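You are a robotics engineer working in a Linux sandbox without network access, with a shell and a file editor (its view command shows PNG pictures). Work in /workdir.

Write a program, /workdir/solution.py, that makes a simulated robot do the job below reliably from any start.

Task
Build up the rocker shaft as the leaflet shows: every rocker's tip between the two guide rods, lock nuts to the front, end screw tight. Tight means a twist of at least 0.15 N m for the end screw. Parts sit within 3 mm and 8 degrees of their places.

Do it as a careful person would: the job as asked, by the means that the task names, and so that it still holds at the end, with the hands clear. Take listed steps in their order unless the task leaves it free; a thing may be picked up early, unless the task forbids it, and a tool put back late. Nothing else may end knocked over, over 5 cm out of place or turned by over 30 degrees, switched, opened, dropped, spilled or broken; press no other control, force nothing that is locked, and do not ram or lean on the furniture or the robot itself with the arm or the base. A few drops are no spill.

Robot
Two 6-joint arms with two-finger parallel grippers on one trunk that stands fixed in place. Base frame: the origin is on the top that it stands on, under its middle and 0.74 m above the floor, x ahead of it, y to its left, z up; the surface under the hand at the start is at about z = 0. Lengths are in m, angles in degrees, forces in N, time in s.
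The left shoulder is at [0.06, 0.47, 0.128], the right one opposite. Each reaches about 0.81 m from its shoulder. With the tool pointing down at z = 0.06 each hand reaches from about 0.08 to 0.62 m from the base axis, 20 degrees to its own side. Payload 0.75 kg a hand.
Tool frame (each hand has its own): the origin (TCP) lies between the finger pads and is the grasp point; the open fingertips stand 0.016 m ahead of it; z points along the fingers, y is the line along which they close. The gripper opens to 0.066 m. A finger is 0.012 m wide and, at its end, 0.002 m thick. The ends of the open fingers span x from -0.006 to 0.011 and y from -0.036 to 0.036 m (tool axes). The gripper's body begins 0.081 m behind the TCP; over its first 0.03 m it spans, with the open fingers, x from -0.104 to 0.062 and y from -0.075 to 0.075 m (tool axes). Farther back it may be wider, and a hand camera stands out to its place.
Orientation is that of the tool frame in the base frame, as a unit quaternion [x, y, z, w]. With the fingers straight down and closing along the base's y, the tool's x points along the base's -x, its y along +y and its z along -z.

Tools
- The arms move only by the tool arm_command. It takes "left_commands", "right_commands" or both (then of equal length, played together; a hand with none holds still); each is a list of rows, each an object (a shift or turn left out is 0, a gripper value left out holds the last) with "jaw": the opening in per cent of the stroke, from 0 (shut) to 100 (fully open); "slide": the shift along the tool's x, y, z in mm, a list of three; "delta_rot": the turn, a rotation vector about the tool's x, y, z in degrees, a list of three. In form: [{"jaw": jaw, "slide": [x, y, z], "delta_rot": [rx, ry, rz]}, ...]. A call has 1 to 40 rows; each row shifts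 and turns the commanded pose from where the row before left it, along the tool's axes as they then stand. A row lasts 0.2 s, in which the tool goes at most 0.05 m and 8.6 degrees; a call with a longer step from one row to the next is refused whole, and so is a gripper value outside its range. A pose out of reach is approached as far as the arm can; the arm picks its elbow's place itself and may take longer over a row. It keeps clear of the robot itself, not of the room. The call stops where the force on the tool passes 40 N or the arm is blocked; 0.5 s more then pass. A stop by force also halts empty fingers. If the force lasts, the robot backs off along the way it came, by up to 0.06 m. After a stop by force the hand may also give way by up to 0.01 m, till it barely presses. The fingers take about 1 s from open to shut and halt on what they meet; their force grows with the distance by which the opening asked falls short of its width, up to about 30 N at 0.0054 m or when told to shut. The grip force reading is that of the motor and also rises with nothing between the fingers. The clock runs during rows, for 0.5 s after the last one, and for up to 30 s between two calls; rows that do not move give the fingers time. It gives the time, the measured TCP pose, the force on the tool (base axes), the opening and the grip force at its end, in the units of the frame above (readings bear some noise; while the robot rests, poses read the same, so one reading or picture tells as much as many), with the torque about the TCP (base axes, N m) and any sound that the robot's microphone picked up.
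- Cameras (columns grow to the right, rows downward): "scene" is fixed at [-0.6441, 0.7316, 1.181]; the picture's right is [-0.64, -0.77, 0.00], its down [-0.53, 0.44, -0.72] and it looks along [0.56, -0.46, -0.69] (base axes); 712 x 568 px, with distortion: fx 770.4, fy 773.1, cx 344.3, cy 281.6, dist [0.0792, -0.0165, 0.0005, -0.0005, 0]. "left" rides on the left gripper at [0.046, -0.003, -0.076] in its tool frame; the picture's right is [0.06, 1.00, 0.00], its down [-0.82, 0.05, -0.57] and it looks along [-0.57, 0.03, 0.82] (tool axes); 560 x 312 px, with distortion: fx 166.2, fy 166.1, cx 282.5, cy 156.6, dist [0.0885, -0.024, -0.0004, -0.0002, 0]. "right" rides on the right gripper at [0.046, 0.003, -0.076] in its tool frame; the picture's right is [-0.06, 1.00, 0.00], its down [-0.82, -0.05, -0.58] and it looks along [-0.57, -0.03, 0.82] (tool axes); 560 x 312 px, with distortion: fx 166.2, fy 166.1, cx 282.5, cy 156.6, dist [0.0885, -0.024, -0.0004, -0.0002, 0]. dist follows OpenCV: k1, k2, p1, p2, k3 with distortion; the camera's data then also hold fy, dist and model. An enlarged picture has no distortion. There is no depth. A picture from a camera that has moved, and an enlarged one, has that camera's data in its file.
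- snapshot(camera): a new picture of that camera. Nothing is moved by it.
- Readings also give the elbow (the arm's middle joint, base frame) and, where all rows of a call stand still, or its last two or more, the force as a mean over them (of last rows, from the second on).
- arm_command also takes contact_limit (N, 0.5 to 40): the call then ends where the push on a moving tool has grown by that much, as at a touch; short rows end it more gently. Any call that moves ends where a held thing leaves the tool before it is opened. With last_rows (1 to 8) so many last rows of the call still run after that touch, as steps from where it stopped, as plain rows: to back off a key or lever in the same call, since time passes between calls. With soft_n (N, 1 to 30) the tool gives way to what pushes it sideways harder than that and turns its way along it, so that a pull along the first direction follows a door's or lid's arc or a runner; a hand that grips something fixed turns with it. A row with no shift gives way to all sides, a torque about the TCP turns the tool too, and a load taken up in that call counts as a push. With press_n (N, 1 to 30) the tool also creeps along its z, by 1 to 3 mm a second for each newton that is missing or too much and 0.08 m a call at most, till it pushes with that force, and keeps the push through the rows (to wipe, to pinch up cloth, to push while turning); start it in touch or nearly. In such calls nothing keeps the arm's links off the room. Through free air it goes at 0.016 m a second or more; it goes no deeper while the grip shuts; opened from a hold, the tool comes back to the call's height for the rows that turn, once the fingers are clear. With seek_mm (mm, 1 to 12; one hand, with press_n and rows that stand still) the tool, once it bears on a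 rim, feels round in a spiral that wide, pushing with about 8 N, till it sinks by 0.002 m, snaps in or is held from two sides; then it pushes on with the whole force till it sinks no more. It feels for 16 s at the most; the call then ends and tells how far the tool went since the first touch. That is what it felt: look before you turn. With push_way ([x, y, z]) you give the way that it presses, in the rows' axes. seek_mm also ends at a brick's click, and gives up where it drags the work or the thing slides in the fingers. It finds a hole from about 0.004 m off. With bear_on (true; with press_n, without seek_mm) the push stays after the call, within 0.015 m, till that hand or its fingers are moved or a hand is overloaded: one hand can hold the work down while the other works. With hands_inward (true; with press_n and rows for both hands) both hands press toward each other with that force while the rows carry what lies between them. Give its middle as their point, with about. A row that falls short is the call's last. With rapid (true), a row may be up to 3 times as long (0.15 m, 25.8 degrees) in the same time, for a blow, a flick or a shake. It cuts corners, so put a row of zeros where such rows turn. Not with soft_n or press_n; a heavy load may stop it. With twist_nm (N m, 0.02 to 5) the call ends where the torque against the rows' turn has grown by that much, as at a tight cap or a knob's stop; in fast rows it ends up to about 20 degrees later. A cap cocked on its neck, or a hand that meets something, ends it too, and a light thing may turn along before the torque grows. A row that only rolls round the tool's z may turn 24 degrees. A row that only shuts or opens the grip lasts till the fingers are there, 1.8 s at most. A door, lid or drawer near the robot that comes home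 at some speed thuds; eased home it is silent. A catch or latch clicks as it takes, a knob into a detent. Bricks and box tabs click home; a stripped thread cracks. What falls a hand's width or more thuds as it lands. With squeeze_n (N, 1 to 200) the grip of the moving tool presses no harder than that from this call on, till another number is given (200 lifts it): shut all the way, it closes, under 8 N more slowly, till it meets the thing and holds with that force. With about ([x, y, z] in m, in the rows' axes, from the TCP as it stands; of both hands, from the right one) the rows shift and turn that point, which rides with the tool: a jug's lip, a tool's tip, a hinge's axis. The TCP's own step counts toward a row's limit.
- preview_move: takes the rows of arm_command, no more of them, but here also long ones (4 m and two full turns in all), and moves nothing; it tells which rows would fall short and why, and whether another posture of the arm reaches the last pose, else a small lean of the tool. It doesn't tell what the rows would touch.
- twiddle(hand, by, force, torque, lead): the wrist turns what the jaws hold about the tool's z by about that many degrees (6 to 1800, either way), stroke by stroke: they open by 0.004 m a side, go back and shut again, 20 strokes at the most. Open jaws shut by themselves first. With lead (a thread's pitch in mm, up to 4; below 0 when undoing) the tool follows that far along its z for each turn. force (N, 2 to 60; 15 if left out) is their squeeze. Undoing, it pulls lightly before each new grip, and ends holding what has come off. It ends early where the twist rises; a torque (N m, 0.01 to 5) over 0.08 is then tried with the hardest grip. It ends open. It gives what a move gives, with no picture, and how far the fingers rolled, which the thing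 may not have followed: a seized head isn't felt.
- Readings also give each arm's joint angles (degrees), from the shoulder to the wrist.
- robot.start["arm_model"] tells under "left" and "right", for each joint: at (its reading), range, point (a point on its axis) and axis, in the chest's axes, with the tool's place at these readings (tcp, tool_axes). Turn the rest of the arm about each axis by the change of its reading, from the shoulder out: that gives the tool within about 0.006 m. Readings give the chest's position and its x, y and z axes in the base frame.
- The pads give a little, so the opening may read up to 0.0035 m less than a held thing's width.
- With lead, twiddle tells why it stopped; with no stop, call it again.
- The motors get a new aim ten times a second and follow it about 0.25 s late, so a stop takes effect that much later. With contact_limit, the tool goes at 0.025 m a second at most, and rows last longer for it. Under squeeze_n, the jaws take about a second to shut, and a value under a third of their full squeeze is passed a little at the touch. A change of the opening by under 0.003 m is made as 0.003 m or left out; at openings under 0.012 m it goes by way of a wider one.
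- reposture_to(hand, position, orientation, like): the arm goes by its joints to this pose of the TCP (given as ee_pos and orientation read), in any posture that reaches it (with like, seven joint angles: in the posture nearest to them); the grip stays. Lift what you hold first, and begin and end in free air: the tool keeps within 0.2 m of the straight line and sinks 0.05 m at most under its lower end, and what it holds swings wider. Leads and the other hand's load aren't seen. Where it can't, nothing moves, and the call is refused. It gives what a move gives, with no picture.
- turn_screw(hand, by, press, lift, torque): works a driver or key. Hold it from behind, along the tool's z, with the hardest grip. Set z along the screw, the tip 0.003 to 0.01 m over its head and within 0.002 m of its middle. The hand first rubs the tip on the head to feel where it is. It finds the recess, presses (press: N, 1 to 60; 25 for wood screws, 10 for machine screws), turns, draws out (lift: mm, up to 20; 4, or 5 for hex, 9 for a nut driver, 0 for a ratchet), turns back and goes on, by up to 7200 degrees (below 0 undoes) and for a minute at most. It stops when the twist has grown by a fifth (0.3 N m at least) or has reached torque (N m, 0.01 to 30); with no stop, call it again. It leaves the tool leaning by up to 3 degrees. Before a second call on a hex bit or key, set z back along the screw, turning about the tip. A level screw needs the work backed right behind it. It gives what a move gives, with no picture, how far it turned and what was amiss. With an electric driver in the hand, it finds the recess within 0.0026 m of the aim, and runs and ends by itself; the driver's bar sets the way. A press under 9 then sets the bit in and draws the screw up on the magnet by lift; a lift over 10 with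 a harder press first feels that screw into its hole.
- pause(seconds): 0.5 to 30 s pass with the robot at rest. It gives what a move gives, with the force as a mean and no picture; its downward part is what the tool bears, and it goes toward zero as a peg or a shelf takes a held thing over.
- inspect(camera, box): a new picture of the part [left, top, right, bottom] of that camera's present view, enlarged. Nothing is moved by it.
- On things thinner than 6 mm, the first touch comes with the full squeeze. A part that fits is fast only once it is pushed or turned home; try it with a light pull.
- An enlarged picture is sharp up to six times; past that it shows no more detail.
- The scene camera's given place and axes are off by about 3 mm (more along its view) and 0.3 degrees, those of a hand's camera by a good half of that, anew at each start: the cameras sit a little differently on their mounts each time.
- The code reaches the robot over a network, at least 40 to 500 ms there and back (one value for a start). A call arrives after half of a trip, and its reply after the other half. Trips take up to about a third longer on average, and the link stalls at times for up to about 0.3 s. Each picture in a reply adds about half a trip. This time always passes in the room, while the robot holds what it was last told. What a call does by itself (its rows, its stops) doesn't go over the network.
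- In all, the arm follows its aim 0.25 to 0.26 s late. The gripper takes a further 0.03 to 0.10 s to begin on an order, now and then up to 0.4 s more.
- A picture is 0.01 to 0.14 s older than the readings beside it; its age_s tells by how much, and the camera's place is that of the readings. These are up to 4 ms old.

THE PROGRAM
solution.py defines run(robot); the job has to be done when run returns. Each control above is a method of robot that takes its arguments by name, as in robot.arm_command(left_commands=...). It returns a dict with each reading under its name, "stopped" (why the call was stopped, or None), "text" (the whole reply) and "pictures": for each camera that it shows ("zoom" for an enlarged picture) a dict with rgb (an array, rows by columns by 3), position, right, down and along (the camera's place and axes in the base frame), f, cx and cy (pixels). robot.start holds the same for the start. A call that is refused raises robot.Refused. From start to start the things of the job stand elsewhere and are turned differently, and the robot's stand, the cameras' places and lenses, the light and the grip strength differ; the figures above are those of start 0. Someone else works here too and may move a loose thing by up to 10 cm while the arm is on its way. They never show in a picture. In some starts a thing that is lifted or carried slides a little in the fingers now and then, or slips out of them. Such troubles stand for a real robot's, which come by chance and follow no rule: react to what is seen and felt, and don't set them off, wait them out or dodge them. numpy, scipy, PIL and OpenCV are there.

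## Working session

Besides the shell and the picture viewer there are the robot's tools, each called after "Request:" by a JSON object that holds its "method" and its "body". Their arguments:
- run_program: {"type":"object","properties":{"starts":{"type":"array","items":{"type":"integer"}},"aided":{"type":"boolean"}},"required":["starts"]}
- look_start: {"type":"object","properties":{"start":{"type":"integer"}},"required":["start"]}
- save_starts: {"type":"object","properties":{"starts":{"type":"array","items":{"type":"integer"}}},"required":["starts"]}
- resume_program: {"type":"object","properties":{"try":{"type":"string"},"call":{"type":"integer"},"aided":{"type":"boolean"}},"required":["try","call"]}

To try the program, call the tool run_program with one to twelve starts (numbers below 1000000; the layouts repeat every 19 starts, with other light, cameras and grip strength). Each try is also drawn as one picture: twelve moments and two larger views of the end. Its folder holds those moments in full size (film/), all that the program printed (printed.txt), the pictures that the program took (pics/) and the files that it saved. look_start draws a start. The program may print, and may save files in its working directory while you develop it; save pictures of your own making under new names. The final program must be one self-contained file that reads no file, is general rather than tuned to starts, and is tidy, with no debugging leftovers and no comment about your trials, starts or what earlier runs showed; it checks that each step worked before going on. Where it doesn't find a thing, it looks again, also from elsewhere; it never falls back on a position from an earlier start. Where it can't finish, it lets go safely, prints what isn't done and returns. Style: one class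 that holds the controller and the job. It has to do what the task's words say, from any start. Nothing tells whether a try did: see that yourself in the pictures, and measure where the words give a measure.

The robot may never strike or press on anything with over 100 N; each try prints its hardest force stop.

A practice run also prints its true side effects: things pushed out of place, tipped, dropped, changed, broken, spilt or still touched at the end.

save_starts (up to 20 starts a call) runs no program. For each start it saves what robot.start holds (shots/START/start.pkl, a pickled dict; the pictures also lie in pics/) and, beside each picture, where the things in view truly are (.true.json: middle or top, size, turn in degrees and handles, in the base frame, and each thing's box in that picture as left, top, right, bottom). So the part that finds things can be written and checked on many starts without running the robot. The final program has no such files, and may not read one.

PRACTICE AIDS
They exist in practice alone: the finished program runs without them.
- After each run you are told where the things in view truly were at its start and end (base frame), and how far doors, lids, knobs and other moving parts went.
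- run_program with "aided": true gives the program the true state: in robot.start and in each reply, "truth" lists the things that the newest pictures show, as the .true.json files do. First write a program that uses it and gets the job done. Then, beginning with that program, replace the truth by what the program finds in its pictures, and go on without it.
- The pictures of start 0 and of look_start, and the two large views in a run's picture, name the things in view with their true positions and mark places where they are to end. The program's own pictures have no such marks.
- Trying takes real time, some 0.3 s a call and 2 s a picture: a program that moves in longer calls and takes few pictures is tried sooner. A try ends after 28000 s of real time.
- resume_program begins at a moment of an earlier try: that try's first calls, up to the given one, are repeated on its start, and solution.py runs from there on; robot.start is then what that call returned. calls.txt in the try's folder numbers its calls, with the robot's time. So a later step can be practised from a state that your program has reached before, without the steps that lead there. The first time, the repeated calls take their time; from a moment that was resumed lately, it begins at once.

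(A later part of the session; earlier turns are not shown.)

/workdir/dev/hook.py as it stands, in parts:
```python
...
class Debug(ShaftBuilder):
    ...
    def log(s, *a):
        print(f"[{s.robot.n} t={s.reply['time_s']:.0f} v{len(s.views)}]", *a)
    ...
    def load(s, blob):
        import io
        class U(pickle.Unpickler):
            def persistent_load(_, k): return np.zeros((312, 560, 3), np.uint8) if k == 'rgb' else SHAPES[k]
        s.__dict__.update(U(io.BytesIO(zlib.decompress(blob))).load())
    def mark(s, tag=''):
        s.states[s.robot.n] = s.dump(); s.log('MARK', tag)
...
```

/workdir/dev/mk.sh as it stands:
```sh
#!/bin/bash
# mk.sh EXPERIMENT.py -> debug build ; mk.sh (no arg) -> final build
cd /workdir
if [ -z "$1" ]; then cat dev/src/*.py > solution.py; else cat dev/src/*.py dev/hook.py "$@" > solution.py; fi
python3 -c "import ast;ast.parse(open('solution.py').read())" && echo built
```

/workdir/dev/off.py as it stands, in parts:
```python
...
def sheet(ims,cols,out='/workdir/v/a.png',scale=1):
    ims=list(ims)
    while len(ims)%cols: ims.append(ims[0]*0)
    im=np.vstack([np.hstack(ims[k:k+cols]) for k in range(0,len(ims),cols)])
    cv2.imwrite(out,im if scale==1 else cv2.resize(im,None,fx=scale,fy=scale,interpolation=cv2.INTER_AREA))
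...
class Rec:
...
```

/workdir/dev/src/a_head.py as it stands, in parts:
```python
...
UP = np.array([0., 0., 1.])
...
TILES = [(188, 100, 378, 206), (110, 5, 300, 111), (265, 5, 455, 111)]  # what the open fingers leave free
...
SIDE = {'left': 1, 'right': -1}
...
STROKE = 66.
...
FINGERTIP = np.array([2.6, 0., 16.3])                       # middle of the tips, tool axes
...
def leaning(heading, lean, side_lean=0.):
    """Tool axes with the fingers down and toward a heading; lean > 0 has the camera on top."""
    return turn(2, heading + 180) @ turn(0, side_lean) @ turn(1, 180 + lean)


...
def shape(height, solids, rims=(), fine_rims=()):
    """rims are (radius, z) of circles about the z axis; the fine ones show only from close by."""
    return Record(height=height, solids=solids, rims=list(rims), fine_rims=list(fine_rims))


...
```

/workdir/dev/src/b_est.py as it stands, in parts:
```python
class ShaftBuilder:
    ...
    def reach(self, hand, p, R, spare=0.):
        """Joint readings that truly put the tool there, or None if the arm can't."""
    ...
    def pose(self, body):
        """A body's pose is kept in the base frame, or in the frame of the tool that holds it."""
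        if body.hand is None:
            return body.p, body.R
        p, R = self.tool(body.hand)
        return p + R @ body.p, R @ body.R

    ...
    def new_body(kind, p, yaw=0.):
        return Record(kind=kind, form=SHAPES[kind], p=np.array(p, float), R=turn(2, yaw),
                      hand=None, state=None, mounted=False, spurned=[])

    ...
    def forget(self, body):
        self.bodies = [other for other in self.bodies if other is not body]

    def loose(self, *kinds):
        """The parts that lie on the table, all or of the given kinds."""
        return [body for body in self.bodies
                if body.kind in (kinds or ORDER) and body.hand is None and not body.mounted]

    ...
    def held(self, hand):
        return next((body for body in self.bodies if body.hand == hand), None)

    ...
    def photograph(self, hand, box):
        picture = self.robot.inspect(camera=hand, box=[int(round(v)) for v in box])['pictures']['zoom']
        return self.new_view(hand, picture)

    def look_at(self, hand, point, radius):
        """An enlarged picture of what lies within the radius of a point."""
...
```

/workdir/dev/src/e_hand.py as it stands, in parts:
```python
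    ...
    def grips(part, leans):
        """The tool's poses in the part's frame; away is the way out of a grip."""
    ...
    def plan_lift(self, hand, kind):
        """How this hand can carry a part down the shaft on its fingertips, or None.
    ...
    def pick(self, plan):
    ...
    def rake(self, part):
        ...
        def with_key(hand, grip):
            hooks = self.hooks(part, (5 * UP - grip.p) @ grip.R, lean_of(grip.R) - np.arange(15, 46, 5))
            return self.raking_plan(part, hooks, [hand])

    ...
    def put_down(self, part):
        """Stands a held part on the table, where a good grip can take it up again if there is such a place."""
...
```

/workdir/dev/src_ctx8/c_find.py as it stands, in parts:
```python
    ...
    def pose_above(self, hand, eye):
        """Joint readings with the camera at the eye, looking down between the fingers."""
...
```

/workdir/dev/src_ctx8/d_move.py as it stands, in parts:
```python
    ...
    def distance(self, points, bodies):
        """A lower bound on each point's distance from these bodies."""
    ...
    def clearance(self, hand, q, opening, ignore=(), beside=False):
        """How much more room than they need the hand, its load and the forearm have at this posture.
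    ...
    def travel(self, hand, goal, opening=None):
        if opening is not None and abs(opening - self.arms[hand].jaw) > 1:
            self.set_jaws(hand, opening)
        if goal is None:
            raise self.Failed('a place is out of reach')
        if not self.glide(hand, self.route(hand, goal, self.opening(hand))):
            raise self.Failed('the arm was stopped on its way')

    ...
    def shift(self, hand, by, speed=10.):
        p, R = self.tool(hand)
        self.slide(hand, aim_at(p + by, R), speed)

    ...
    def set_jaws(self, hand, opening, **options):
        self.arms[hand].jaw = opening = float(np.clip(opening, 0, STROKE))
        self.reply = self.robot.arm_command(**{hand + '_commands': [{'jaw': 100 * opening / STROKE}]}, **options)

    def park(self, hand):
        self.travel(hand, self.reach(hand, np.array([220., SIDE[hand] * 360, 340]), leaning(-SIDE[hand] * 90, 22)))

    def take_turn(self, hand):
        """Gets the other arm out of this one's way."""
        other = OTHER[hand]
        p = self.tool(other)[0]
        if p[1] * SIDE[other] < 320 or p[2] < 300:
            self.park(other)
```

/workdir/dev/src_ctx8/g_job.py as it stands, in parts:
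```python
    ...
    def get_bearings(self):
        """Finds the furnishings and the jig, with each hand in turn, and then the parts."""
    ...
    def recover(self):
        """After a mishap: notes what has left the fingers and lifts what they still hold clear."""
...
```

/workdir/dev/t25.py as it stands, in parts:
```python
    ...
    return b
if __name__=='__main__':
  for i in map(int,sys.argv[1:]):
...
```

```bash
cd /workdir/dev; sed -i 's/np.arange(15, 46, 5))/np.arange(15, 51, 5))/' src/e_hand.py; cat > t37.py <<'EOF'
from off import *
import pickle
for run in ('037_start19','037_start23','037_start25','037_start32'):
    rec=pickle.load(open(f'/workdir/runs/{run}/rec.pkl','rb'))
    calls=rec['calls']
    txt=open(f'/workdir/runs/{run}/printed.txt').read().split('\n')
    for i,(n,name,kw,r) in enumerate(calls):
        if name=='arm_command' and 'left the tool' in r['text']:
            hand='left' if 'left_commands' in kw else 'right'
            j=i
            while not (calls[j][1]=='arm_command' and calls[j][2].get('squeeze_n')): j-=1
            if calls[j][2]['squeeze_n']==10: continue
            pk=[l for l in txt if 'PICK' in l and int(l.split()[0][1:])<n][-1]
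            new=[l for l in txt if ' NEW ' in l and int(l.split()[0][1:])>n][:1]
            print(run,n,pk.split('PICK')[1][:32],'| since grip %.1fs'%(r['time_s']-calls[j][3]['time_s']),'sq',calls[j][2]['squeeze_n'],'at',np.round(np.array(r[hand+'_ee_pos'])*1000),'from',np.round(np.array(calls[i-1][3][hand+'_ee_pos'])*1000), new)
            last=r['text']
print(last[-700:])
EOF
python3 t37.py; cat sum.sh; cat off.py
```

```text
#!/bin/bash
# sum.sh RUN [starts] : the mishaps of a run
r=$1; shift
for d in /workdir/runs/${r}_start*; do s=${d##*start}; if [ -n "$1" ] && [[ ! " $* " =~ " $s " ]]; then continue; fi
echo "=== $s"; grep -E "MISHAP|RAKE|LOSE|Stopped|Traceback|Error|arm_command\]|reposture_to\]|built up|not clear|PUT DOWN" $d/printed.txt | sed -e "s/approached as far as the arm can//; s/'//g; s/Not done: \([^,]*\),.*/ND \1/" | cut -c1-170 | awk '{k=$0; gsub(/[0-9.-]+/,"",k); if (seen[k]++<2) print}' ; done
# offline helpers
import sys,glob,pickle,json,time
import numpy as np,cv2
np.set_printoptions(suppress=True,linewidth=200,precision=2)
src=''.join(open(f).read() for f in sorted(glob.glob('/workdir/dev/src/*.py')))
exec(compile(src,'sol','exec'))
TRUTH=json.load(open('/workdir/dev/truth.json'))
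KIND={'thrust collar':'collar','exhaust rocker':'exhaust','intake rocker':'intake','shaft pedestal':'pedestal','spacer sleeve':'sleeve','shaft end cap':'cap','end screw':'screw'}
def true_parts(ts):
    out=[]
    for t in ts:
        k=KIND.get(t['name'])
        if k in(None,'screw'): continue
        off={'exhaust':(6,-1),'intake':(6,-1),'pedestal':(0,6)}.get(k,(0,0));c=np.array(t['centre'])*1000-turn(2,t['yaw'])@[*off,0];c[2]=0
        out.append((k,c,t['yaw']))
    return out
def builder(i):
    return ShaftBuilder(Record(start=pickle.load(open(f'/workdir/shots/{i}/start.pkl','rb'))))
def oldview(b,run,name,hand):
    d=pickle.load(open(f'/workdir/runs/{run}/{name}.pkl','rb'));p=d['cam'];p['rgb']=cv2.imread(f'/workdir/runs/{run}/{name}.png')[:,:,::-1]
    if 'dist' in p:
        K=np.array([[p['f'],0,p['cx']],[0,p['fy'],p['cy']],[0,0,1]]);K2=K.copy();K2[1,1]=p['f'];p['rgb']=cv2.undistort(p['rgb'].copy(),K,p['dist'],None,K2)
    b.reply=d['r'];v=b.new_view(hand,p);v.name=name;return v
def overlay(b,v,bodies=None,k=1,text=''):
    im=cv2.resize(v.rgb[:,:,::-1].astype(np.uint8),None,fx=k,fy=k,interpolation=cv2.INTER_CUBIC)
    for body in (b.bodies if bodies is None else bodies):
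        e=b.edges(v,body,True)
        for u in e.pixels: cv2.circle(im,tuple(np.round(((u+.5)*k-.5)*16).astype(int)),10,(0,255,0),-1,cv2.LINE_AA,4)
    cv2.putText(im,getattr(v,'name','')+' '+text,(3,14),0,0.5,(0,255,255));return im
def sheet(ims,cols,out='/workdir/v/a.png',scale=1):
    ims=list(ims)
    while len(ims)%cols: ims.append(ims[0]*0)
    im=np.vstack([np.hstack(ims[k:k+cols]) for k in range(0,len(ims),cols)])
    cv2.imwrite(out,im if scale==1 else cv2.resize(im,None,fx=scale,fy=scale,interpolation=cv2.INTER_AREA))
exec(compile(open('/workdir/dev/hook.py').read(),'hook','exec'))
class Rec:
    def __init__(s,run):
        d=glob.glob(f'/workdir/runs/{run}') or glob.glob(f'/workdir/runs/{run}*') ; assert len(d)==1,d
        s.dir=d[0];s.__dict__.update(pickle.load(open(s.dir+'/rec.pkl','rb')))
        s.files=sorted(glob.glob(s.dir+'/pics/*_zoom.png'),key=lambda f:int(f.split('/')[-1].split('_')[0]))
    def blob(s,k):
        sh=s.shots[k]
        if 'state' in sh: return sh['state']
        name,at,n=sh['blob'];f=open(s.dir+'/'+name,'rb');f.seek(at);return f.read(n)
    def at(s,blob):
        b=Debug.__new__(Debug);b.robot=Record(n=0,truth=None);b.shots=[];b.views=[];b.states={};b.load(blob);return b
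    def view(s,k,b=None):
        sh=s.shots[k]
        if b is None: b=s.at(s.blob(k))
        else: b.reply=s.at(s.blob(k)).reply
        p=dict(sh['picture']);p['rgb']=cv2.imdecode(p['rgb'],1) if p['rgb'] is not None else cv2.imread(s.files[sh['zoom']])[:,:,::-1]
        v=ShaftBuilder.new_view(b,sh['hand'],p);v.name=f"{k}:{sh['n']} {sh['where']}";return b,v
    def after(s,k):
        """view k with the state as it was at the next picture"""
        b,v=s.view(k)
        b2=s.at(s.blob(k+1) if k+1<len(s.shots) else s.states[max(s.states)]);b2.reply=b.reply
        return b2,vTraceback (most recent call last):
  File "/workdir/dev/t37.py", line 15, in <module>
    print(run,n,pk.split('PICK')[1][:32],'| since grip %.1fs'%(r['time_s']-calls[j][3]['time_s']),'sq',calls[j][2]['squeeze_n'],'at',np.round(np.array(r[hand+'_ee_pos'])*1000),'from',np.round(np.array(calls[i-1][3][hand+'_ee_pos'])*1000), new)
                                                                                                                                                                                                         ~~~~~~~~~~~~~^^^^^^^^^^^^^^^^
KeyError: 'left_ee_pos'
```

```bash
cd /workdir/dev; sed -i "s/np.round(np.array(calls\[i-1\]\[3\]\[hand+'_ee_pos'\])\*1000)/np.round(np.array([c[3] for c in calls[:i] if hand+'_ee_pos' in c[3]][-1][hand+'_ee_pos'])*1000)/" t37.py; python3 t37.py; for s in 23 32; do ./sum.sh 037 $s | head -20; done; ls ../runs/037_start23 | head -20; tail -c 1500 ../runs/037_start23/calls.txt
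```

```text
037_start19 168  intake [277.21  38.26] yaw -66  | since grip 4.9s sq 200 at [283.  42. 170.] from [280.  47.  60.] ['[173 t=302 v66] NEW intake [278.05  30.56] -36']
037_start23 94  exhaust [204.48 266.42] yaw -93 | since grip 5.8s sq 200 at [247. 190. 175.] from [204. 275.  65.] ['[99 t=182 v40] NEW exhaust [308.78 197.25] 168']
037_start23 339  pedestal [ 284.09 -112.19] yaw  | since grip 5.3s sq 200 at [ 296. -112.  127.] from [ 293. -117.   56.] ['[344 t=601 v114] NEW pedestal [ 265.73 -111.2 ] -96']
037_start23 461  sleeve [ 115.62 -285.06] yaw 2  | since grip 5.6s sq 200 at [ 132. -189.   98.] from [ 127. -277.   59.] ['[466 t=818 v147] NEW sleeve [  88.37 -181.12] 0']
037_start25 364  exhaust [308.2  335.59] yaw -10 | since grip 5.5s sq 200 at [281. 233.  68.] from [315. 344.  68.] ['[369 t=568 v113] NEW exhaust [281.49 242.27] -108']
037_start25 509  pedestal [  70.46 -125.9 ] yaw  | since grip 7.7s sq 200 at [ 323. -128.   34.] from [ 320. -127.   60.] ['[514 t=781 v154] NEW pedestal [ 294.87 -123.93] -96']
037_start32 54  collar [210.92 132.37] yaw -1 l | since grip 5.1s sq 200 at [224. 151. 121.] from [221. 123.  60.] ['[61 t=141 v32] NEW collar [178.14  84.03] 0']
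037_start32 72  collar [178.41  82.82] yaw -1 l | since grip 7.7s sq 200 at [152.  20. 325.] from [184.  90.  61.] ['[77 t=168 v37] NEW collar [215.23 109.84] 0']
2
left_joint angles: [73.3, 2.5, 0.0, 73.7, 12.4, 75.5, 150.7]
left_elbow: [0.0809, 0.3999, 0.4251]
right_ee_pos: [0.2308, -0.3539, 0.3373]
right_orientation: [0.688, 0.694, 0.156, -0.141]
right_ft_force: [-1.5, 1.3, -2.3]
right_torque: [-0.05, -0.07, -0.12]
right_gripper_width: 0.0659
right_gripper_force: 0.1
right_joint angles: [11.5, -32.4, 0.0, 101.7, 24.2, 103.1, 108.1]
right_elbow: [-0.048, -0.4919, 0.413]
left joints allow a turn about the tool's z of: [320.0, -20.0]
chest position: [-0.0001, 0.0001, 0.1279]
chest axes: [[1.0, 0.0, 0.0], [0.0, 1.0, 0.0], [0.0, 0.0, 1.0]]
heard: thud
stopped in row 17 (left hand): the held thing left the tool; the commanded pose is now the measured one
=== 23
   [94 arm_command] stopped in row 7 (left hand): the held thing left the tool; the commanded pose is now the measured one stopped in row 7 (left hand): the held thing le
[94 t=176 v39] MISHAP the arm was stopped on its way [mount, thread, travel]
[95 t=177 v39] LOSE exhaust [247.13 177.78 151.19]
[111 t=200 v46] PUT DOWN
   [339 arm_command] stopped in row 5 (right hand): the held thing left the tool; the commanded pose is now the measured one stopped in row 5 (right hand): the held thing
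[339 t=594 v113] MISHAP the arm was stopped on its way [mount, thread, travel]
[340 t=595 v113] LOSE pedestal [ 286.11 -106.24  109.66]
[402 t=700 v130] PUT DOWN
   [461 arm_command] stopped in row 6 (right hand): the held thing left the tool; the commanded pose is now the measured one stopped in row 6 (right hand): the held thing
[462 t=809 v146] LOSE sleeve [ 124.22 -192.48   76.49]
[505 t=876 v159] RAKE [130.   0.   0.] exhaust [ 22.17 256.32] yaw -86 left cost 2.3 0 lean 30 head -100 [ 72.02  -2.31 142.37  32.61  58.8   45.91]
[516 t=908 v162] LOSE exhaust [151.71 256.13  -0.01]
   [719 arm_command] stopped in row 2 (left hand): the held thing left the tool; the commanded pose is now the measured one stopped in row 2 (left hand): the held thing l
The rocker shaft is built up and its end screw is tight.
=== 32
   [54 arm_command] stopped in row 4 (left hand): the held thing left the tool; the commanded pose is now the measured one stopped in row 4 (left hand): the held thing le
[54 t=131 v29] MISHAP the arm was stopped on its way [mount, thread, travel]
[55 t=132 v29] LOSE collar [213.42 161.84 101.91]
   [72 arm_command] stopped in row 17 (left hand): the held thing left the tool; the commanded pose is now the measured one heard: thud | stopped in row 17 (left hand): t
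[72 t=163 v36] MISHAP the arm was stopped on its way [mount, thread, travel]
[73 t=164 v36] LOSE collar [143.93  16.41 300.54]
[358 t=644 v122] PUT DOWN
[439 t=786 v146] PUT DOWN
[468 t=835 v155] LOSE pedestal [-86.01  77.35  -0.  ]
[468 t=835 v155] MISHAP the pedestal is out of reach [mount, fetch, rake]
[495 t=871 v173] LOSE pedestal [-85.94  77.22  -0.  ]
[495 t=871 v173] MISHAP the pedestal is out of reach [mount, fetch, rake]
[567 t=962 v227] LOSE pedestal [-86.    77.23  -0.  ]
Stopped: the pedestal is out of reach. ND part 11 (pedestal)
calls.txt
film
film.png
pics
printed.txt
rec.pkl
solution.py
states0.bin
states1.bin
states2.bin
d
872 1495.8 s arm_command
873 1497.0 s arm_command
874 1498.1 s arm_command
875 1499.3 s arm_command
876 1500.5 s arm_command
877 1501.8 s arm_command
878 1502.9 s arm_command
879 1504.7 s arm_command
880 1507.0 s arm_command
881 1507.3 s inspect
882 1516.5 s arm_command
883 1516.7 s inspect
884 1518.4 s arm_command
885 1521.0 s arm_command
886 1522.2 s arm_command
887 1523.4 s arm_command
888 1524.6 s arm_command
889 1525.8 s arm_command
890 1527.0 s arm_command
891 1528.2 s arm_command
892 1529.4 s arm_command
893 1530.5 s arm_command
894 1531.7 s arm_command
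895 1533.4 s arm_command
896 1534.6 s arm_command
897 1536.7 s arm_command
898 1538.8 s arm_command
899 1539.1 s inspect
900 1548.7 s arm_command
901 1556.5 s arm_command
902 1556.8 s inspect
903 1558.8 s arm_command
904 1559.1 s inspect
905 1560.6 s arm_command
906 1562.2 s arm_command
907 1563.6 s arm_command
908 1566.0 s arm_command
909 1566.3 s inspect
910 1573.0 s arm_command
911 1573.3 s inspect
912 1573.9 s inspect
913 1574.5 s inspect
914 1576.2 s arm_command
915 1577.6 s arm_command
916 1577.9 s inspect
917 1579.6 s arm_command
918 1580.8 s arm_command
919 1582.0 s arm_command
920 1582.2 s inspect
921 1583.9 s arm_command
922 1585.1 s arm_command
923 1585.4 s inspect
924 1587.2 s arm_command
925 1588.4 s arm_command
926 1589.8 s arm_command
927 1591.4 s arm_command
928 1592.8 s arm_command
929 1594.0 s arm_command
930 1596.9 s arm_command
931 1597.2 s inspect
932 1598.8 s arm_command
933 1606.7 s arm_command
```

```bash
cd /workdir/dev; cat > e16.py <<'EOF'


def main(b):
    b.verbose = False
    b.get_bearings()
    b.lifts = {hand: b.plan_lift(hand, 'collar') for hand in SIDE}
    used = []
    def drop(part, lean, side=0, height=70, spot=None):
        hand = part.hand
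        spots = np.array(list(product(range(170, 420, 20), SIDE[hand] * np.arange(60, 330, 20), [8.])))
        room = np.minimum(b.distance(spots, [x for x in b.bodies if x is not part]), [min([100] + [np.linalg.norm(s - u) - 30 for u in used]) for s in spots])
        for s in [spot] if spot is not None else spots[np.argsort(-room)][:25]:
            for swing in (0, 20, -20, 40, -40, 60, -60, 90, -90, 180, 150, -150, 120, -120):
                R = leaning(SIDE[hand] * (90 + swing) * (1 if lean < 0 else -1), lean, side)
                q = b.reach(hand, s * [1, 1, 0] + height * UP - R @ part.p, R, 3)
                if q is not None and b.clearance(hand, q, 50) > 3:
                    b.travel(hand, q); b.log('DROP', part.kind, s, 'tilt %.0f' % np.degrees(np.arccos(b.pose(part)[1][2, 2])))
                    b.set_jaws(hand, 60); b.forget(part); used.append(s); b.shift(hand, 60 * UP)
                    b.bodies.append(b.new_body('sleeve', s * [1, 1, 0])); b.bodies[-1].mounted = True
                    return
        b.log('no drop pose'); b.put_down(part)
    def take(kind):
        plans = [p for part in b.loose(kind) if min([99] + [np.linalg.norm(part.p - u) for u in used]) > 50 for p in islice(b.plans(part, b.grips(part, (41,) if kind != 'key' else (-35,))), 1)]
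        plan = min(plans, key=cost_of); b.pick(plan); return plan.part
    jig = b.jig
    jobs = [('exhaust', -80, 0, 70), ('intake', -85, 0, 100), ('sleeve', -50, 0, 40), ('pedestal', -55, 0, 45), ('cap', -85, 0, 70), ('exhaust', 41, 75, 90),
            ('screw', 30, 0, 120), ('key', -35, 0, 150)]
    for kind, *a in jobs:
        try: drop(take(kind), *a)
        except Exception as e: b.log('FAIL', kind, repr(e)); b.recover() if 0 else [(b.set_jaws(h, 60), b.forget(b.held(h))) for h in SIDE if b.held(h)]
    for kind, off in (('collar', (-38, 25, 0)), ('pedestal', (0, 48, 0)), ('intake', (-45, -30, 0))):
        try: drop(take(kind), 41, 0, 45, jig.p + jig.R @ off)
        except Exception as e: b.log('FAIL', kind, repr(e)); [(b.set_jaws(h, 60), b.forget(b.held(h))) for h in SIDE if b.held(h)]
    b.bodies = [x for x in b.bodies if not (x.kind == 'sleeve' and x.mounted)]
    for h in SIDE: b.park(h)
    b.robot.snapshot(camera='scene'); truth = b.robot.truth
    b.mark('dropped')
    odd = []
    for t in truth:
        c = np.array(t.get('centre', [9, 9, 9])) * 1000
        if t['name'] in ('thrust collar', 'exhaust rocker', 'intake rocker', 'shaft pedestal', 'spacer sleeve', 'shaft end cap', 'end screw') or 'key' in t['name']:
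            if t['tilt'] > 3 or min([99] + [np.linalg.norm((c - u)[:2]) for u in used]) < 35: odd.append(c); b.log('ODD', t['name'], c, t['yaw'], t['tilt'])
    for c in odd:
        hand = 'left' if c[1] > 0 else 'right'
        b.take_turn(hand)
        try:
            b.travel(hand, b.pose_above(hand, c * [1, 1, 0] + [0, SIDE[hand] * 70, 400]), STROKE)
            b.log('AT', c)
            for box in TILES: b.photograph(hand, box)
            b.look_at(hand, c, 60)
            if np.linalg.norm((c - jig.p)[:2]) > 110:
                R = leaning(-SIDE[hand] * 90, 30)
                b.travel(hand, b.reach(hand, c + 48 * UP - R @ FINGERTIP, R), 50); b.look_at(hand, c, 36)
        except Exception as e: b.log('FAIL look', repr(e))
EOF
./mk.sh dev/e16.py
```

```text
built
```

Request:
{"method": "run_program", "body": {"starts": [0,1,2,3,4], "aided": true}}

```text
start 0: the program ran to its end; ended at 514 s after 275 calls; force stops 0; side effects: none; picture: runs/038_start0/film.png
truly, at the start (base frame, m): thrust collar middle [0.092, -0.115, 0.005], turned -106.0 degrees; exhaust rocker middle [0.027, 0.161, 0.008], turned -78.0 degrees; shaft pedestal middle [-0.002, -0.153, 0.01], turned -91.0 degrees; intake rocker middle [0.095, 0.197, 0.008], turned -89.0 degrees; spacer sleeve middle [0.152, -0.199, 0.01], turned -124.0 degrees; intake rocker middle [0.164, 0.143, 0.008], turned -89.0 degrees; shaft pedestal middle [0.06, -0.195, 0.01], turned -99.0 degrees; exhaust rocker middle [0.149, 0.26, 0.008], turned -91.0 degrees; spacer sleeve middle [0.098, -0.273, 0.01], turned -121.0 degrees; exhaust rocker middle [0.205, 0.29, 0.008], turned -98.0 degrees; shaft pedestal middle [0.255, -0.082, 0.01], turned -72.0 degrees; intake rocker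 middle [0.28, 0.03, 0.008], turned -67.0 degrees; thrust collar middle [0.177, -0.123, 0.005], turned -93.0 degrees; shaft end cap middle [0.275, -0.158, 0.006], turned -105.0 degrees; end screw middle [0.261, -0.342, 0.031], turned -78.0 degrees; hex key middle [0.329, -0.328, 0.048], turned -78.0 degrees
truly, at the end (base frame, m): thrust collar middle [0.092, -0.115, 0.005], turned -106.0 degrees; exhaust rocker middle [0.027, 0.161, 0.008], turned -78.0 degrees; shaft pedestal middle [-0.002, -0.153, 0.01], turned -91.0 degrees; intake rocker middle [0.095, 0.197, 0.008], turned -89.0 degrees; spacer sleeve middle [0.152, -0.199, 0.01], turned -124.0 degrees; intake rocker middle [0.354, -0.005, 0.008], turned -30.0 degrees; shaft pedestal middle [0.231, -0.222, 0.01], turned 0.0 degrees; exhaust rocker middle [0.246, 0.052, 0.008], turned 147.0 degrees; spacer sleeve middle [0.413, -0.074, 0.013], turned 0.0 degrees; exhaust rocker middle [0.278, 0.285, 0.008], turned -97.0 degrees; shaft pedestal middle [0.277, -0.101, 0.01], turned -60.0 degrees; intake rocker middle [0.408, -0.274, 0.008], turned -57.0 degrees; thrust collar middle [0.176, -0.123, 0.005], turned -92.0 degrees; shaft end cap middle [0.404, -0.348, 0.006], turned 71.0 degrees; end screw middle [0.287, -0.16, 0.005], turned -118.0 degrees; screw block middle [0.293, -0.336, 0.018], turned -78.0 degrees
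d -165 [57.98 34.25 91.41 23.01 86.7  33.31]
[174 t=372 v61] no drop pose
[174 t=372 v61] PUT DOWN
[182 t=383 v63] PICK pedestal [248.32 -80.55] yaw -72 right cost 3.5 62.5 lean 41 head 180 [ 48.18  17.66 120.42  62.4   38.47  67.65]
[194 t=399 v67] no drop pose
[194 t=399 v67] PUT DOWN
[204 t=410 v69] PICK intake [164.33 150.98] yaw -89 left cost 7.2 51 lean 41 head -15 [ 51.33   3.14 145.12  85.61  32.8   50.24]
[216 t=428 v73] no drop pose
[216 t=428 v73] PUT DOWN
[230 t=468 v75] MARK dropped
[230 t=468 v75] ODD shaft pedestal [ 231. -222.   10.] 0.0 0
[230 t=468 v75] ODD spacer sleeve [413. -74.  13.] 0.0 90
[230 t=468 v75] ODD intake rocker [ 408. -274.    8.] -57.0 180
[230 t=468 v75] ODD shaft end cap [ 404. -348.    6.] 71.0 180
[230 t=468 v75] ODD end screw [ 287. -160.    5.] -118.0 80
[232 t=471 v75] AT [ 231. -222.   10.]
[241 t=481 v80] AT [413. -74.  13.]
[250 t=490 v85] AT [ 408. -274.    8.]
[259 t=500 v90] AT [ 404. -348.    6.]
[268 t=509 v95] AT [ 287. -160.    5.]

start 1: the program ran to its end; ended at 489 s after 255 calls; force stops 0; side effects: none; picture: runs/038_start1/film.png
truly, at the start (base frame, m): thrust collar middle [0.105, 0.004, 0.005], turned -87.0 degrees; shaft pedestal middle [0.087, -0.11, 0.01], turned -109.0 degrees; intake rocker middle [0.083, 0.174, 0.008], turned -84.0 degrees; spacer sleeve middle [0.11, -0.242, 0.01], turned -79.0 degrees; intake rocker middle [0.328, 0.086, 0.008], turned -100.0 degrees; shaft pedestal middle [0.294, -0.04, 0.01], turned -126.0 degrees; exhaust rocker middle [0.201, 0.325, 0.008], turned -76.0 degrees; spacer sleeve middle [0.314, -0.121, 0.01], turned -103.0 degrees; exhaust rocker middle [0.203, 0.199, 0.008], turned -74.0 degrees; shaft pedestal middle [0.412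, -0.058, 0.01], turned -95.0 degrees; intake rocker middle [0.286, 0.227, 0.008], turned -57.0 degrees; thrust collar middle [0.185, -0.079, 0.005], turned -107.0 degrees; shaft end cap middle [0.184, -0.155, 0.006], turned -71.0 degrees; end screw middle [0.272, -0.281, 0.031], turned -112.0 degrees; hex key middle [0.337, -0.307, 0.048], turned -112.0 degrees; screw block middle [0.305, -0.294, 0.018], turned -112.0 degrees
truly, at the end (base frame, m): thrust collar middle [0.105, 0.004, 0.005], turned -87.0 degrees; shaft pedestal middle [0.087, -0.11, 0.01], turned -109.0 degrees; intake rocker middle [0.083, 0.174, 0.008], turned -84.0 degrees; spacer sleeve middle [0.174, -0.266, 0.013], turned 40.0 degrees; intake rocker middle [0.587, -0.222, 0.008], turned -111.0 degrees; shaft pedestal middle [0.443, -0.259, 0.01], turned -120.0 degrees; exhaust rocker middle [0.241, 0.304, 0.008], turned 8.0 degrees; spacer sleeve middle [0.313, -0.122, 0.01], turned -103.0 degrees; exhaust rocker middle [0.302, 0.045, 0.008], turned -47.0 degrees; shaft pedestal middle [0.4, -0.044, 0.01], turned 87.0 degrees; intake rocker middle [0.246, 0.192, 0.008], turned -30.0 degrees; thrust collar middle [0.338, -0.181, 0.005], turned -18.0 degrees; shaft end cap middle [0.246, -0.165, 0.006], turned 120.0 degrees; end screw middle [0.274, -0.177, 0.005], turned 27.0 degrees; screw block middle [0.304, -0.294, 0.018], turned -111.0 degrees; hex key middle [0.309, -0.009, 0.008], turned 66.0 degrees
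] no drop pose
[172 t=354 v59] PUT DOWN
[180 t=368 v61] PICK pedestal [293.27 -30.71] yaw -125 right cost 3.3 58 lean 41 head -90 [44.6  39.54 80.3  40.1  75.21 60.24]
[183 t=373 v62] NEW exhaust [301.75  52.39] -48
[190 t=381 v65] no drop pose
[190 t=381 v65] PUT DOWN
[197 t=392 v67] PICK intake [287.05 237.3 ] yaw -57 left cost 3.3 51 lean 41 head 165 [ 53.3   32.74  92.26  -9.69  94.77 -15.21]
[210 t=416 v71] no drop pose
[210 t=416 v71] PUT DOWN
[220 t=446 v73] MARK dropped
[220 t=446 v73] ODD spacer sleeve [ 174. -266.   13.] 40.0 90
[220 t=446 v73] ODD intake rocker [ 587. -222.    8.] -111.0 180
[220 t=446 v73] ODD exhaust rocker [302.  45.   8.] -47.0 180
[220 t=446 v73] ODD shaft pedestal [400. -44.  10.] 87.0 0
[220 t=446 v73] ODD end screw [ 274. -177.    5.] 27.0 80
[222 t=449 v73] AT [ 174. -266.   13.]
[230 t=456 v78] FAIL look Failed('a place is out of reach')
[233 t=464 v78] AT [302.  45.   8.]
[239 t=472 v82] AT [400. -44.  10.]
[248 t=483 v87] AT [ 274. -177.    5.]

start 2: the program ran to its end; ended at 509 s after 272 calls; force stops 0; side effects: none; picture: runs/038_start2/film.png
truly, at the start (base frame, m): thrust collar middle [0.133, -0.034, 0.005], turned -85.0 degrees; exhaust rocker middle [0.09, 0.133, 0.008], turned -112.0 degrees; shaft pedestal middle [0.175, -0.196, 0.01], turned -98.0 degrees; intake rocker middle [0.194, 0.178, 0.008], turned -69.0 degrees; spacer sleeve middle [0.203, -0.257, 0.01], turned -76.0 degrees; intake rocker middle [0.264, 0.137, 0.008], turned -95.0 degrees; shaft pedestal middle [0.359, -0.108, 0.01], turned -70.0 degrees; exhaust rocker middle [0.153, 0.283, 0.008], turned -53.0 degrees; spacer sleeve middle [0.253, -0.205, 0.01], turned -121.0 degrees; exhaust rocker middle [0.313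, 0.286, 0.008], turned -105.0 degrees; shaft pedestal middle [0.357, -0.183, 0.01], turned -128.0 degrees; intake rocker middle [0.439, 0.091, 0.008], turned -98.0 degrees; thrust collar middle [0.265, -0.138, 0.005], turned -69.0 degrees; shaft end cap middle [0.34, -0.279, 0.006], turned -88.0 degrees; end screw middle [0.207, -0.34, 0.031], turned -124.0 degrees; hex key middle [0.265, -0.379, 0.048], turned -124.0 degrees
truly, at the end (base frame, m): thrust collar middle [0.133, -0.034, 0.005], turned -85.0 degrees; exhaust rocker middle [0.389, 0.02, 0.008], turned 41.0 degrees; shaft pedestal middle [0.175, -0.196, 0.01], turned -98.0 degrees; intake rocker middle [0.194, 0.178, 0.008], turned -69.0 degrees; spacer sleeve middle [0.17, -0.127, 0.013], turned -2.0 degrees; intake rocker middle [0.264, 0.137, 0.008], turned -95.0 degrees; shaft pedestal middle [0.451, -0.116, 0.01], turned -60.0 degrees; exhaust rocker middle [0.234, 0.367, 0.008], turned 64.0 degrees; spacer sleeve middle [0.253, -0.205, 0.01], turned -121.0 degrees; exhaust rocker middle [0.313, 0.286, 0.008], turned -105.0 degrees; shaft pedestal middle [0.416, -0.177, 0.01], turned -87.0 degrees; intake rocker middle [0.473, -0.251, 0.008], turned -60.0 degrees; thrust collar middle [0.269, -0.145, 0.005], turned -74.0 degrees; shaft end cap middle [0.263, -0.227, 0.014], turned 170.0 degrees; end screw middle [0.333, -0.119, 0.005], turned 16.0 degrees; hex key middle [0.355, -0.068, 0.008], turned -95.0 degrees
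t=365 v61] PICK pedestal [ 353.63 -114.68] yaw -71 right cost 3.1 62.5 lean 41 head 180 [ 32.    26.76 104.19  56.69  52.91  68.91]
[185 t=385 v65] no drop pose
[185 t=385 v65] PUT DOWN
[194 t=396 v67] PICK intake [ 365.43 -383.15] yaw -76 right cost 2.0 50.5 lean 41 head -0 [ 38.85  18.73 119.16 -36.68  68.52 -39.59]
[204 t=414 v71] no drop pose
[204 t=414 v71] PUT DOWN
[215 t=436 v73] MARK dropped
[215 t=436 v73] ODD exhaust rocker [389.  20.   8.] 41.0 180
[215 t=436 v73] ODD spacer sleeve [ 170. -127.   13.] -2.0 90
[215 t=436 v73] ODD exhaust rocker [234. 367.   8.] 64.0 180
[215 t=436 v73] ODD shaft pedestal [ 416. -177.   10.] -87.0 0
[215 t=436 v73] ODD shaft end cap [ 263. -227.   14.] 170.0 53
[215 t=436 v73] ODD end screw [ 333. -119.    5.] 16.0 80
[217 t=442 v73] AT [389.  20.   8.]
[227 t=457 v78] AT [ 170. -127.   13.]
[237 t=470 v83] AT [234. 367.   8.]
[247 t=483 v88] AT [ 416. -177.   10.]
[256 t=493 v93] AT [ 263. -227.   14.]
[265 t=503 v98] AT [ 333. -119.    5.]

start 3: the program ran to its end; ended at 589 s after 277 calls; force stops 0; side effects: rs key is still touched; picture: runs/038_start3/film.png
truly, at the start (base frame, m): thrust collar middle [0.213, -0.132, 0.005], turned -77.0 degrees; exhaust rocker middle [0.091, 0.326, 0.008], turned -54.0 degrees; shaft pedestal middle [0.08, -0.073, 0.01], turned -89.0 degrees; intake rocker middle [0.052, 0.108, 0.008], turned -84.0 degrees; intake rocker middle [0.332, 0.072, 0.008], turned -76.0 degrees; shaft pedestal middle [0.326, -0.069, 0.01], turned -62.0 degrees; exhaust rocker middle [0.196, 0.32, 0.008], turned -75.0 degrees; spacer sleeve middle [0.315, -0.163, 0.01], turned -90.0 degrees; exhaust rocker middle [0.356, 0.264, 0.008], turned -112.0 degrees; shaft pedestal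 middle [0.392, -0.12, 0.01], turned -93.0 degrees; intake rocker middle [0.177, 0.208, 0.008], turned -72.0 degrees; thrust collar middle [0.209, -0.066, 0.005], turned -57.0 degrees; shaft end cap middle [0.164, -0.262, 0.006], turned -107.0 degrees; end screw middle [0.246, -0.285, 0.031], turned -79.0 degrees; hex key middle [0.314, -0.271, 0.048], turned -79.0 degrees; screw block middle [0.28, -0.278, 0.018], turned -79.0 degrees
truly, at the end (base frame, m): thrust collar middle [0.213, -0.131, 0.005], turned -76.0 degrees; exhaust rocker middle [0.091, 0.326, 0.008], turned -54.0 degrees; shaft pedestal middle [0.08, -0.073, 0.01], turned -89.0 degrees; intake rocker middle [0.052, 0.108, 0.008], turned -84.0 degrees; spacer sleeve middle [0.014, -0.163, 0.01], turned -68.0 degrees; intake rocker middle [0.254, 0.367, 0.008], turned -89.0 degrees; shaft pedestal middle [0.302, -0.045, 0.01], turned 89.0 degrees; exhaust rocker middle [0.204, 0.25, 0.008], turned -64.0 degrees; spacer sleeve middle [0.413, -0.227, 0.013], turned 1.0 degrees; exhaust rocker middle [0.359, 0.073, 0.008], turned -102.0 degrees; shaft pedestal middle [0.375, -0.1, 0.01], turned -60.0 degrees; intake rocker middle [0.318, 0.143, 0.008], turned -90.0 degrees; thrust collar middle [0.209, -0.066, 0.005], turned -57.0 degrees; shaft end cap middle [0.409, -0.36, 0.006], turned 94.0 degrees; end screw middle [0.331, -0.153, 0.005], turned 3.0 degrees; hex key middle [0.352, -0.17, 0.043], turned -77.0 degrees
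T DOWN
[167 t=399 v58] PICK pedestal [ 386.29 -116.17] yaw -93 right cost 3.9 62.5 lean 41 head 180 [ 33.14  22.68 112.13  61.75  35.84  78.47]
[182 t=426 v62] no drop pose
[182 t=426 v62] PUT DOWN
[190 t=439 v64] PICK intake [176.64 215.9 ] yaw -71 left cost 7.3 56 lean 41 head -150 [ 56.05  26.95 104.38  11.97  89.62  12.5 ]
[208 t=475 v68] no drop pose
[208 t=475 v68] PUT DOWN
[220 t=500 v70] MARK dropped
[220 t=500 v70] ODD intake rocker [254. 367.   8.] -89.0 180
[220 t=500 v70] ODD shaft pedestal [302. -45.  10.] 89.0 0
[220 t=500 v70] ODD spacer sleeve [ 413. -227.   13.] 1.0 90
[220 t=500 v70] ODD exhaust rocker [359.  73.   8.] -102.0 0
[220 t=500 v70] ODD shaft end cap [ 409. -360.    6.] 94.0 180
[220 t=500 v70] ODD end screw [ 331. -153.    5.] 3.0 80
[222 t=505 v70] AT [254. 367.   8.]
[232 t=521 v75] AT [302. -45.  10.]
[241 t=535 v80] AT [ 413. -227.   13.]
[251 t=552 v85] AT [359.  73.   8.]
[261 t=568 v90] AT [ 409. -360.    6.]
[270 t=582 v95] AT [ 331. -153.    5.]

start 4: the program ran to its end; ended at 458 s after 227 calls; force stops 0; side effects: none; picture: runs/038_start4/film.png
truly, at the start (base frame, m): thrust collar middle [0.103, -0.089, 0.005], turned -122.0 degrees; exhaust rocker middle [0.019, 0.247, 0.008], turned -86.0 degrees; shaft pedestal middle [0.036, -0.175, 0.01], turned -72.0 degrees; intake rocker middle [0.094, 0.061, 0.008], turned -120.0 degrees; spacer sleeve middle [0.195, -0.185, 0.01], turned -100.0 degrees; intake rocker middle [0.19, 0.146, 0.008], turned -69.0 degrees; shaft pedestal middle [0.293, -0.112, 0.01], turned -73.0 degrees; exhaust rocker middle [0.202, 0.26, 0.008], turned -93.0 degrees; spacer sleeve middle [0.119, -0.288, 0.01], turned -60.0 degrees; exhaust rocker middle [0.321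, 0.255, 0.008], turned -119.0 degrees; shaft pedestal middle [0.41, -0.081, 0.01], turned -68.0 degrees; intake rocker middle [0.281, 0.141, 0.008], turned -73.0 degrees; thrust collar middle [0.324, -0.019, 0.005], turned -89.0 degrees; shaft end cap middle [0.404, -0.142, 0.006], turned -83.0 degrees; end screw middle [0.214, -0.359, 0.031], turned -90.0 degrees; hex key middle [0.284, -0.36, 0.048], turned -90.0 degrees
truly, at the end (base frame, m): thrust collar middle [0.103, -0.089, 0.005], turned -122.0 degrees; exhaust rocker middle [0.019, 0.247, 0.008], turned -86.0 degrees; shaft pedestal middle [0.036, -0.175, 0.01], turned -72.0 degrees; intake rocker middle [0.427, -0.004, 0.008], turned -30.0 degrees; spacer sleeve middle [0.195, -0.185, 0.01], turned -100.0 degrees; intake rocker middle [0.19, 0.146, 0.008], turned -69.0 degrees; shaft pedestal middle [0.299, -0.207, 0.01], turned 41.0 degrees; exhaust rocker middle [0.112, 0.283, 0.008], turned -91.0 degrees; spacer sleeve middle [0.41, -0.316, 0.013], turned 0.0 degrees; exhaust rocker middle [0.544, 0.044, 0.008], turned 143.0 degrees; shaft pedestal middle [0.401, -0.098, 0.01], turned -60.0 degrees; intake rocker middle [0.197, 0.448, 0.016], turned 40.0 degrees; thrust collar middle [0.322, -0.018, 0.005], turned -90.0 degrees; end screw middle [0.279, -0.125, 0.005], turned 177.0 degrees; hex key middle [0.39, -0.253, 0.008], turned -77.0 degrees; screw block middle [0.248, -0.359, 0.018], turned -90.0 degrees
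d, thud
[138 t=310 v52] PICK collar [322.48 -16.3 ] yaw -3 right cost 2.2 48 lean 41 head 150 [45.93 47.13 67.09 37.5  78.37 64.47]
[150 t=328 v56] no drop pose
[150 t=328 v56] PUT DOWN
[158 t=339 v58] PICK pedestal [402.01 -81.52] yaw -68 right cost 2.6 62.5 lean 41 head 180 [34.15 36.22 87.04 45.49 57.89 73.24]
[168 t=351 v62] no drop pose
[168 t=351 v62] PUT DOWN
[175 t=360 v64] PICK intake [97.26 68.16] yaw -120 left cost 8.8 56 lean 41 head -30 [ 63.51  20.61 115.81  53.13  55.71  59.29]
[186 t=379 v68] no drop pose
[186 t=379 v68] PUT DOWN
[198 t=424 v70] MARK dropped
[198 t=424 v70] ODD shaft pedestal [ 299. -207.   10.] 41.0 0
[198 t=424 v70] ODD spacer sleeve [ 410. -316.   13.] 0.0 90
[198 t=424 v70] ODD intake rocker [197. 448.  16.] 40.0 90
[198 t=424 v70] ODD end screw [ 279. -125.    5.] 177.0 79
[200 t=428 v70] AT [ 299. -207.   10.]
[209 t=438 v75] AT [ 410. -316.   13.]
[218 t=449 v80] FAIL look Failed('a place is out of reach')
[220 t=453 v80] AT [ 279. -125.    5.]
```

```bash
cd /workdir/dev; cat > t38.py <<'EOF'
from off import *
import re
def odd(run):
    txt=open(f'/workdir/runs/{run}/printed.txt').read()
    kinds={m[2]:(m[1],float(m[3]),float(m[4])) for m in re.finditer(r'ODD ([a-z ]+?) \[(.*?)\] (\S+) (\S+)',txt)}
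    return [(int(m[1]),np.array(m[2].split(),float),*kinds[m[2]]) for m in re.finditer(r'v(\d+)\] AT \[(.*?)\]',txt)]
if __name__=='__main__':
    ims=[]
    for s in range(5):
        run=f'038_start{s}'; r=Rec(run)
        for v,c,name,yaw,tilt in odd(run):
            if tilt==0: continue
            for k in (v+3,v+4):
                if k<len(r.shots):
                    im=cv2.imread(r.files[r.shots[k]['zoom']]); h,w=im.shape[:2]; im=cv2.resize(im[:,w//2-h//2:w//2+h//2],(200,200),interpolation=cv2.INTER_AREA)
                    cv2.putText(im,f'{s}:{k} {name[-8:]} {tilt:.0f}',(2,12),0,0.4,(0,255,255)); ims.append(im)
    sheet(ims,8)
EOF
python3 t38.py; grep -h "DROP\|FAIL" ../runs/038_start*/printed.txt | cut -c1-100 | awk '{$1="";$2="";$3=""; print}' | sort | cut -c1-70 | head -50 | paste - - -
```

```text
   DROP cap [ 190. -160. 8.] tilt 127	   DROP cap [ 290. -280. 8.] tilt 128	   DROP cap [ 410. -180. 8.] tilt 127
   DROP cap [ 410. -300. 8.] tilt 128	   DROP cap [ 410. -320. 8.] tilt 128	   DROP exhaust [170. 320. 8.] tilt 121
   DROP exhaust [210. 320. 8.] tilt 121	   DROP exhaust [230. 320. 8.] tilt 121	   DROP exhaust [290. 60. 8.] tilt 75
   DROP exhaust [350. 60. 8.] tilt 75	   DROP exhaust [350. 80. 8.] tilt 75	   DROP exhaust [370. 60. 8.] tilt 75
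   DROP exhaust [410. 100. 8.] tilt 75	   DROP intake [ 410. -180. 8.] tilt 126	   DROP intake [ 410. -200. 8.] tilt 126
   DROP intake [ 410. -320. 8.] tilt 127	   DROP intake [190. 300. 8.] tilt 126	   DROP intake [250. 320. 8.] tilt 125
   DROP key [ 170. -200. 8.] tilt 1	   DROP key [ 170. -260. 8.] tilt 1	   DROP key [ 170. -320. 8.] tilt 0
   DROP key [ 250. -100. 8.] tilt 1	   DROP key [410. -60. 8.] tilt 1	   DROP pedestal [ 230. -240. 8.] tilt 96
   DROP pedestal [ 310. -220. 8.] tilt 96	   DROP pedestal [ 410. -200. 8.] tilt 95	   DROP pedestal [310. -60. 8.] tilt 95
   DROP pedestal [410. -60. 8.] tilt 95	   DROP screw [ 290. -180. 8.] tilt 13	   DROP screw [ 310. -120. 8.] tilt 10
   DROP screw [ 310. -160. 8.] tilt 11	   DROP screw [ 310. -160. 8.] tilt 9	   DROP screw [ 330. -180. 8.] tilt 11
   DROP sleeve [ 170. -120. 8.] tilt 91	   DROP sleeve [ 170. -260. 8.] tilt 91	   DROP sleeve [ 410. -220. 8.] tilt 91
   DROP sleeve [ 410. -300. 8.] tilt 91	   DROP sleeve [410. -60. 8.] tilt 91	   FAIL exhaust Failed('the exhaust is no longer where it was')
   FAIL exhaust Failed('the exhaust is no longer where it was')	   FAIL look Failed('a place is out of reach')	   FAIL look Failed('a place is out of reach')
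```

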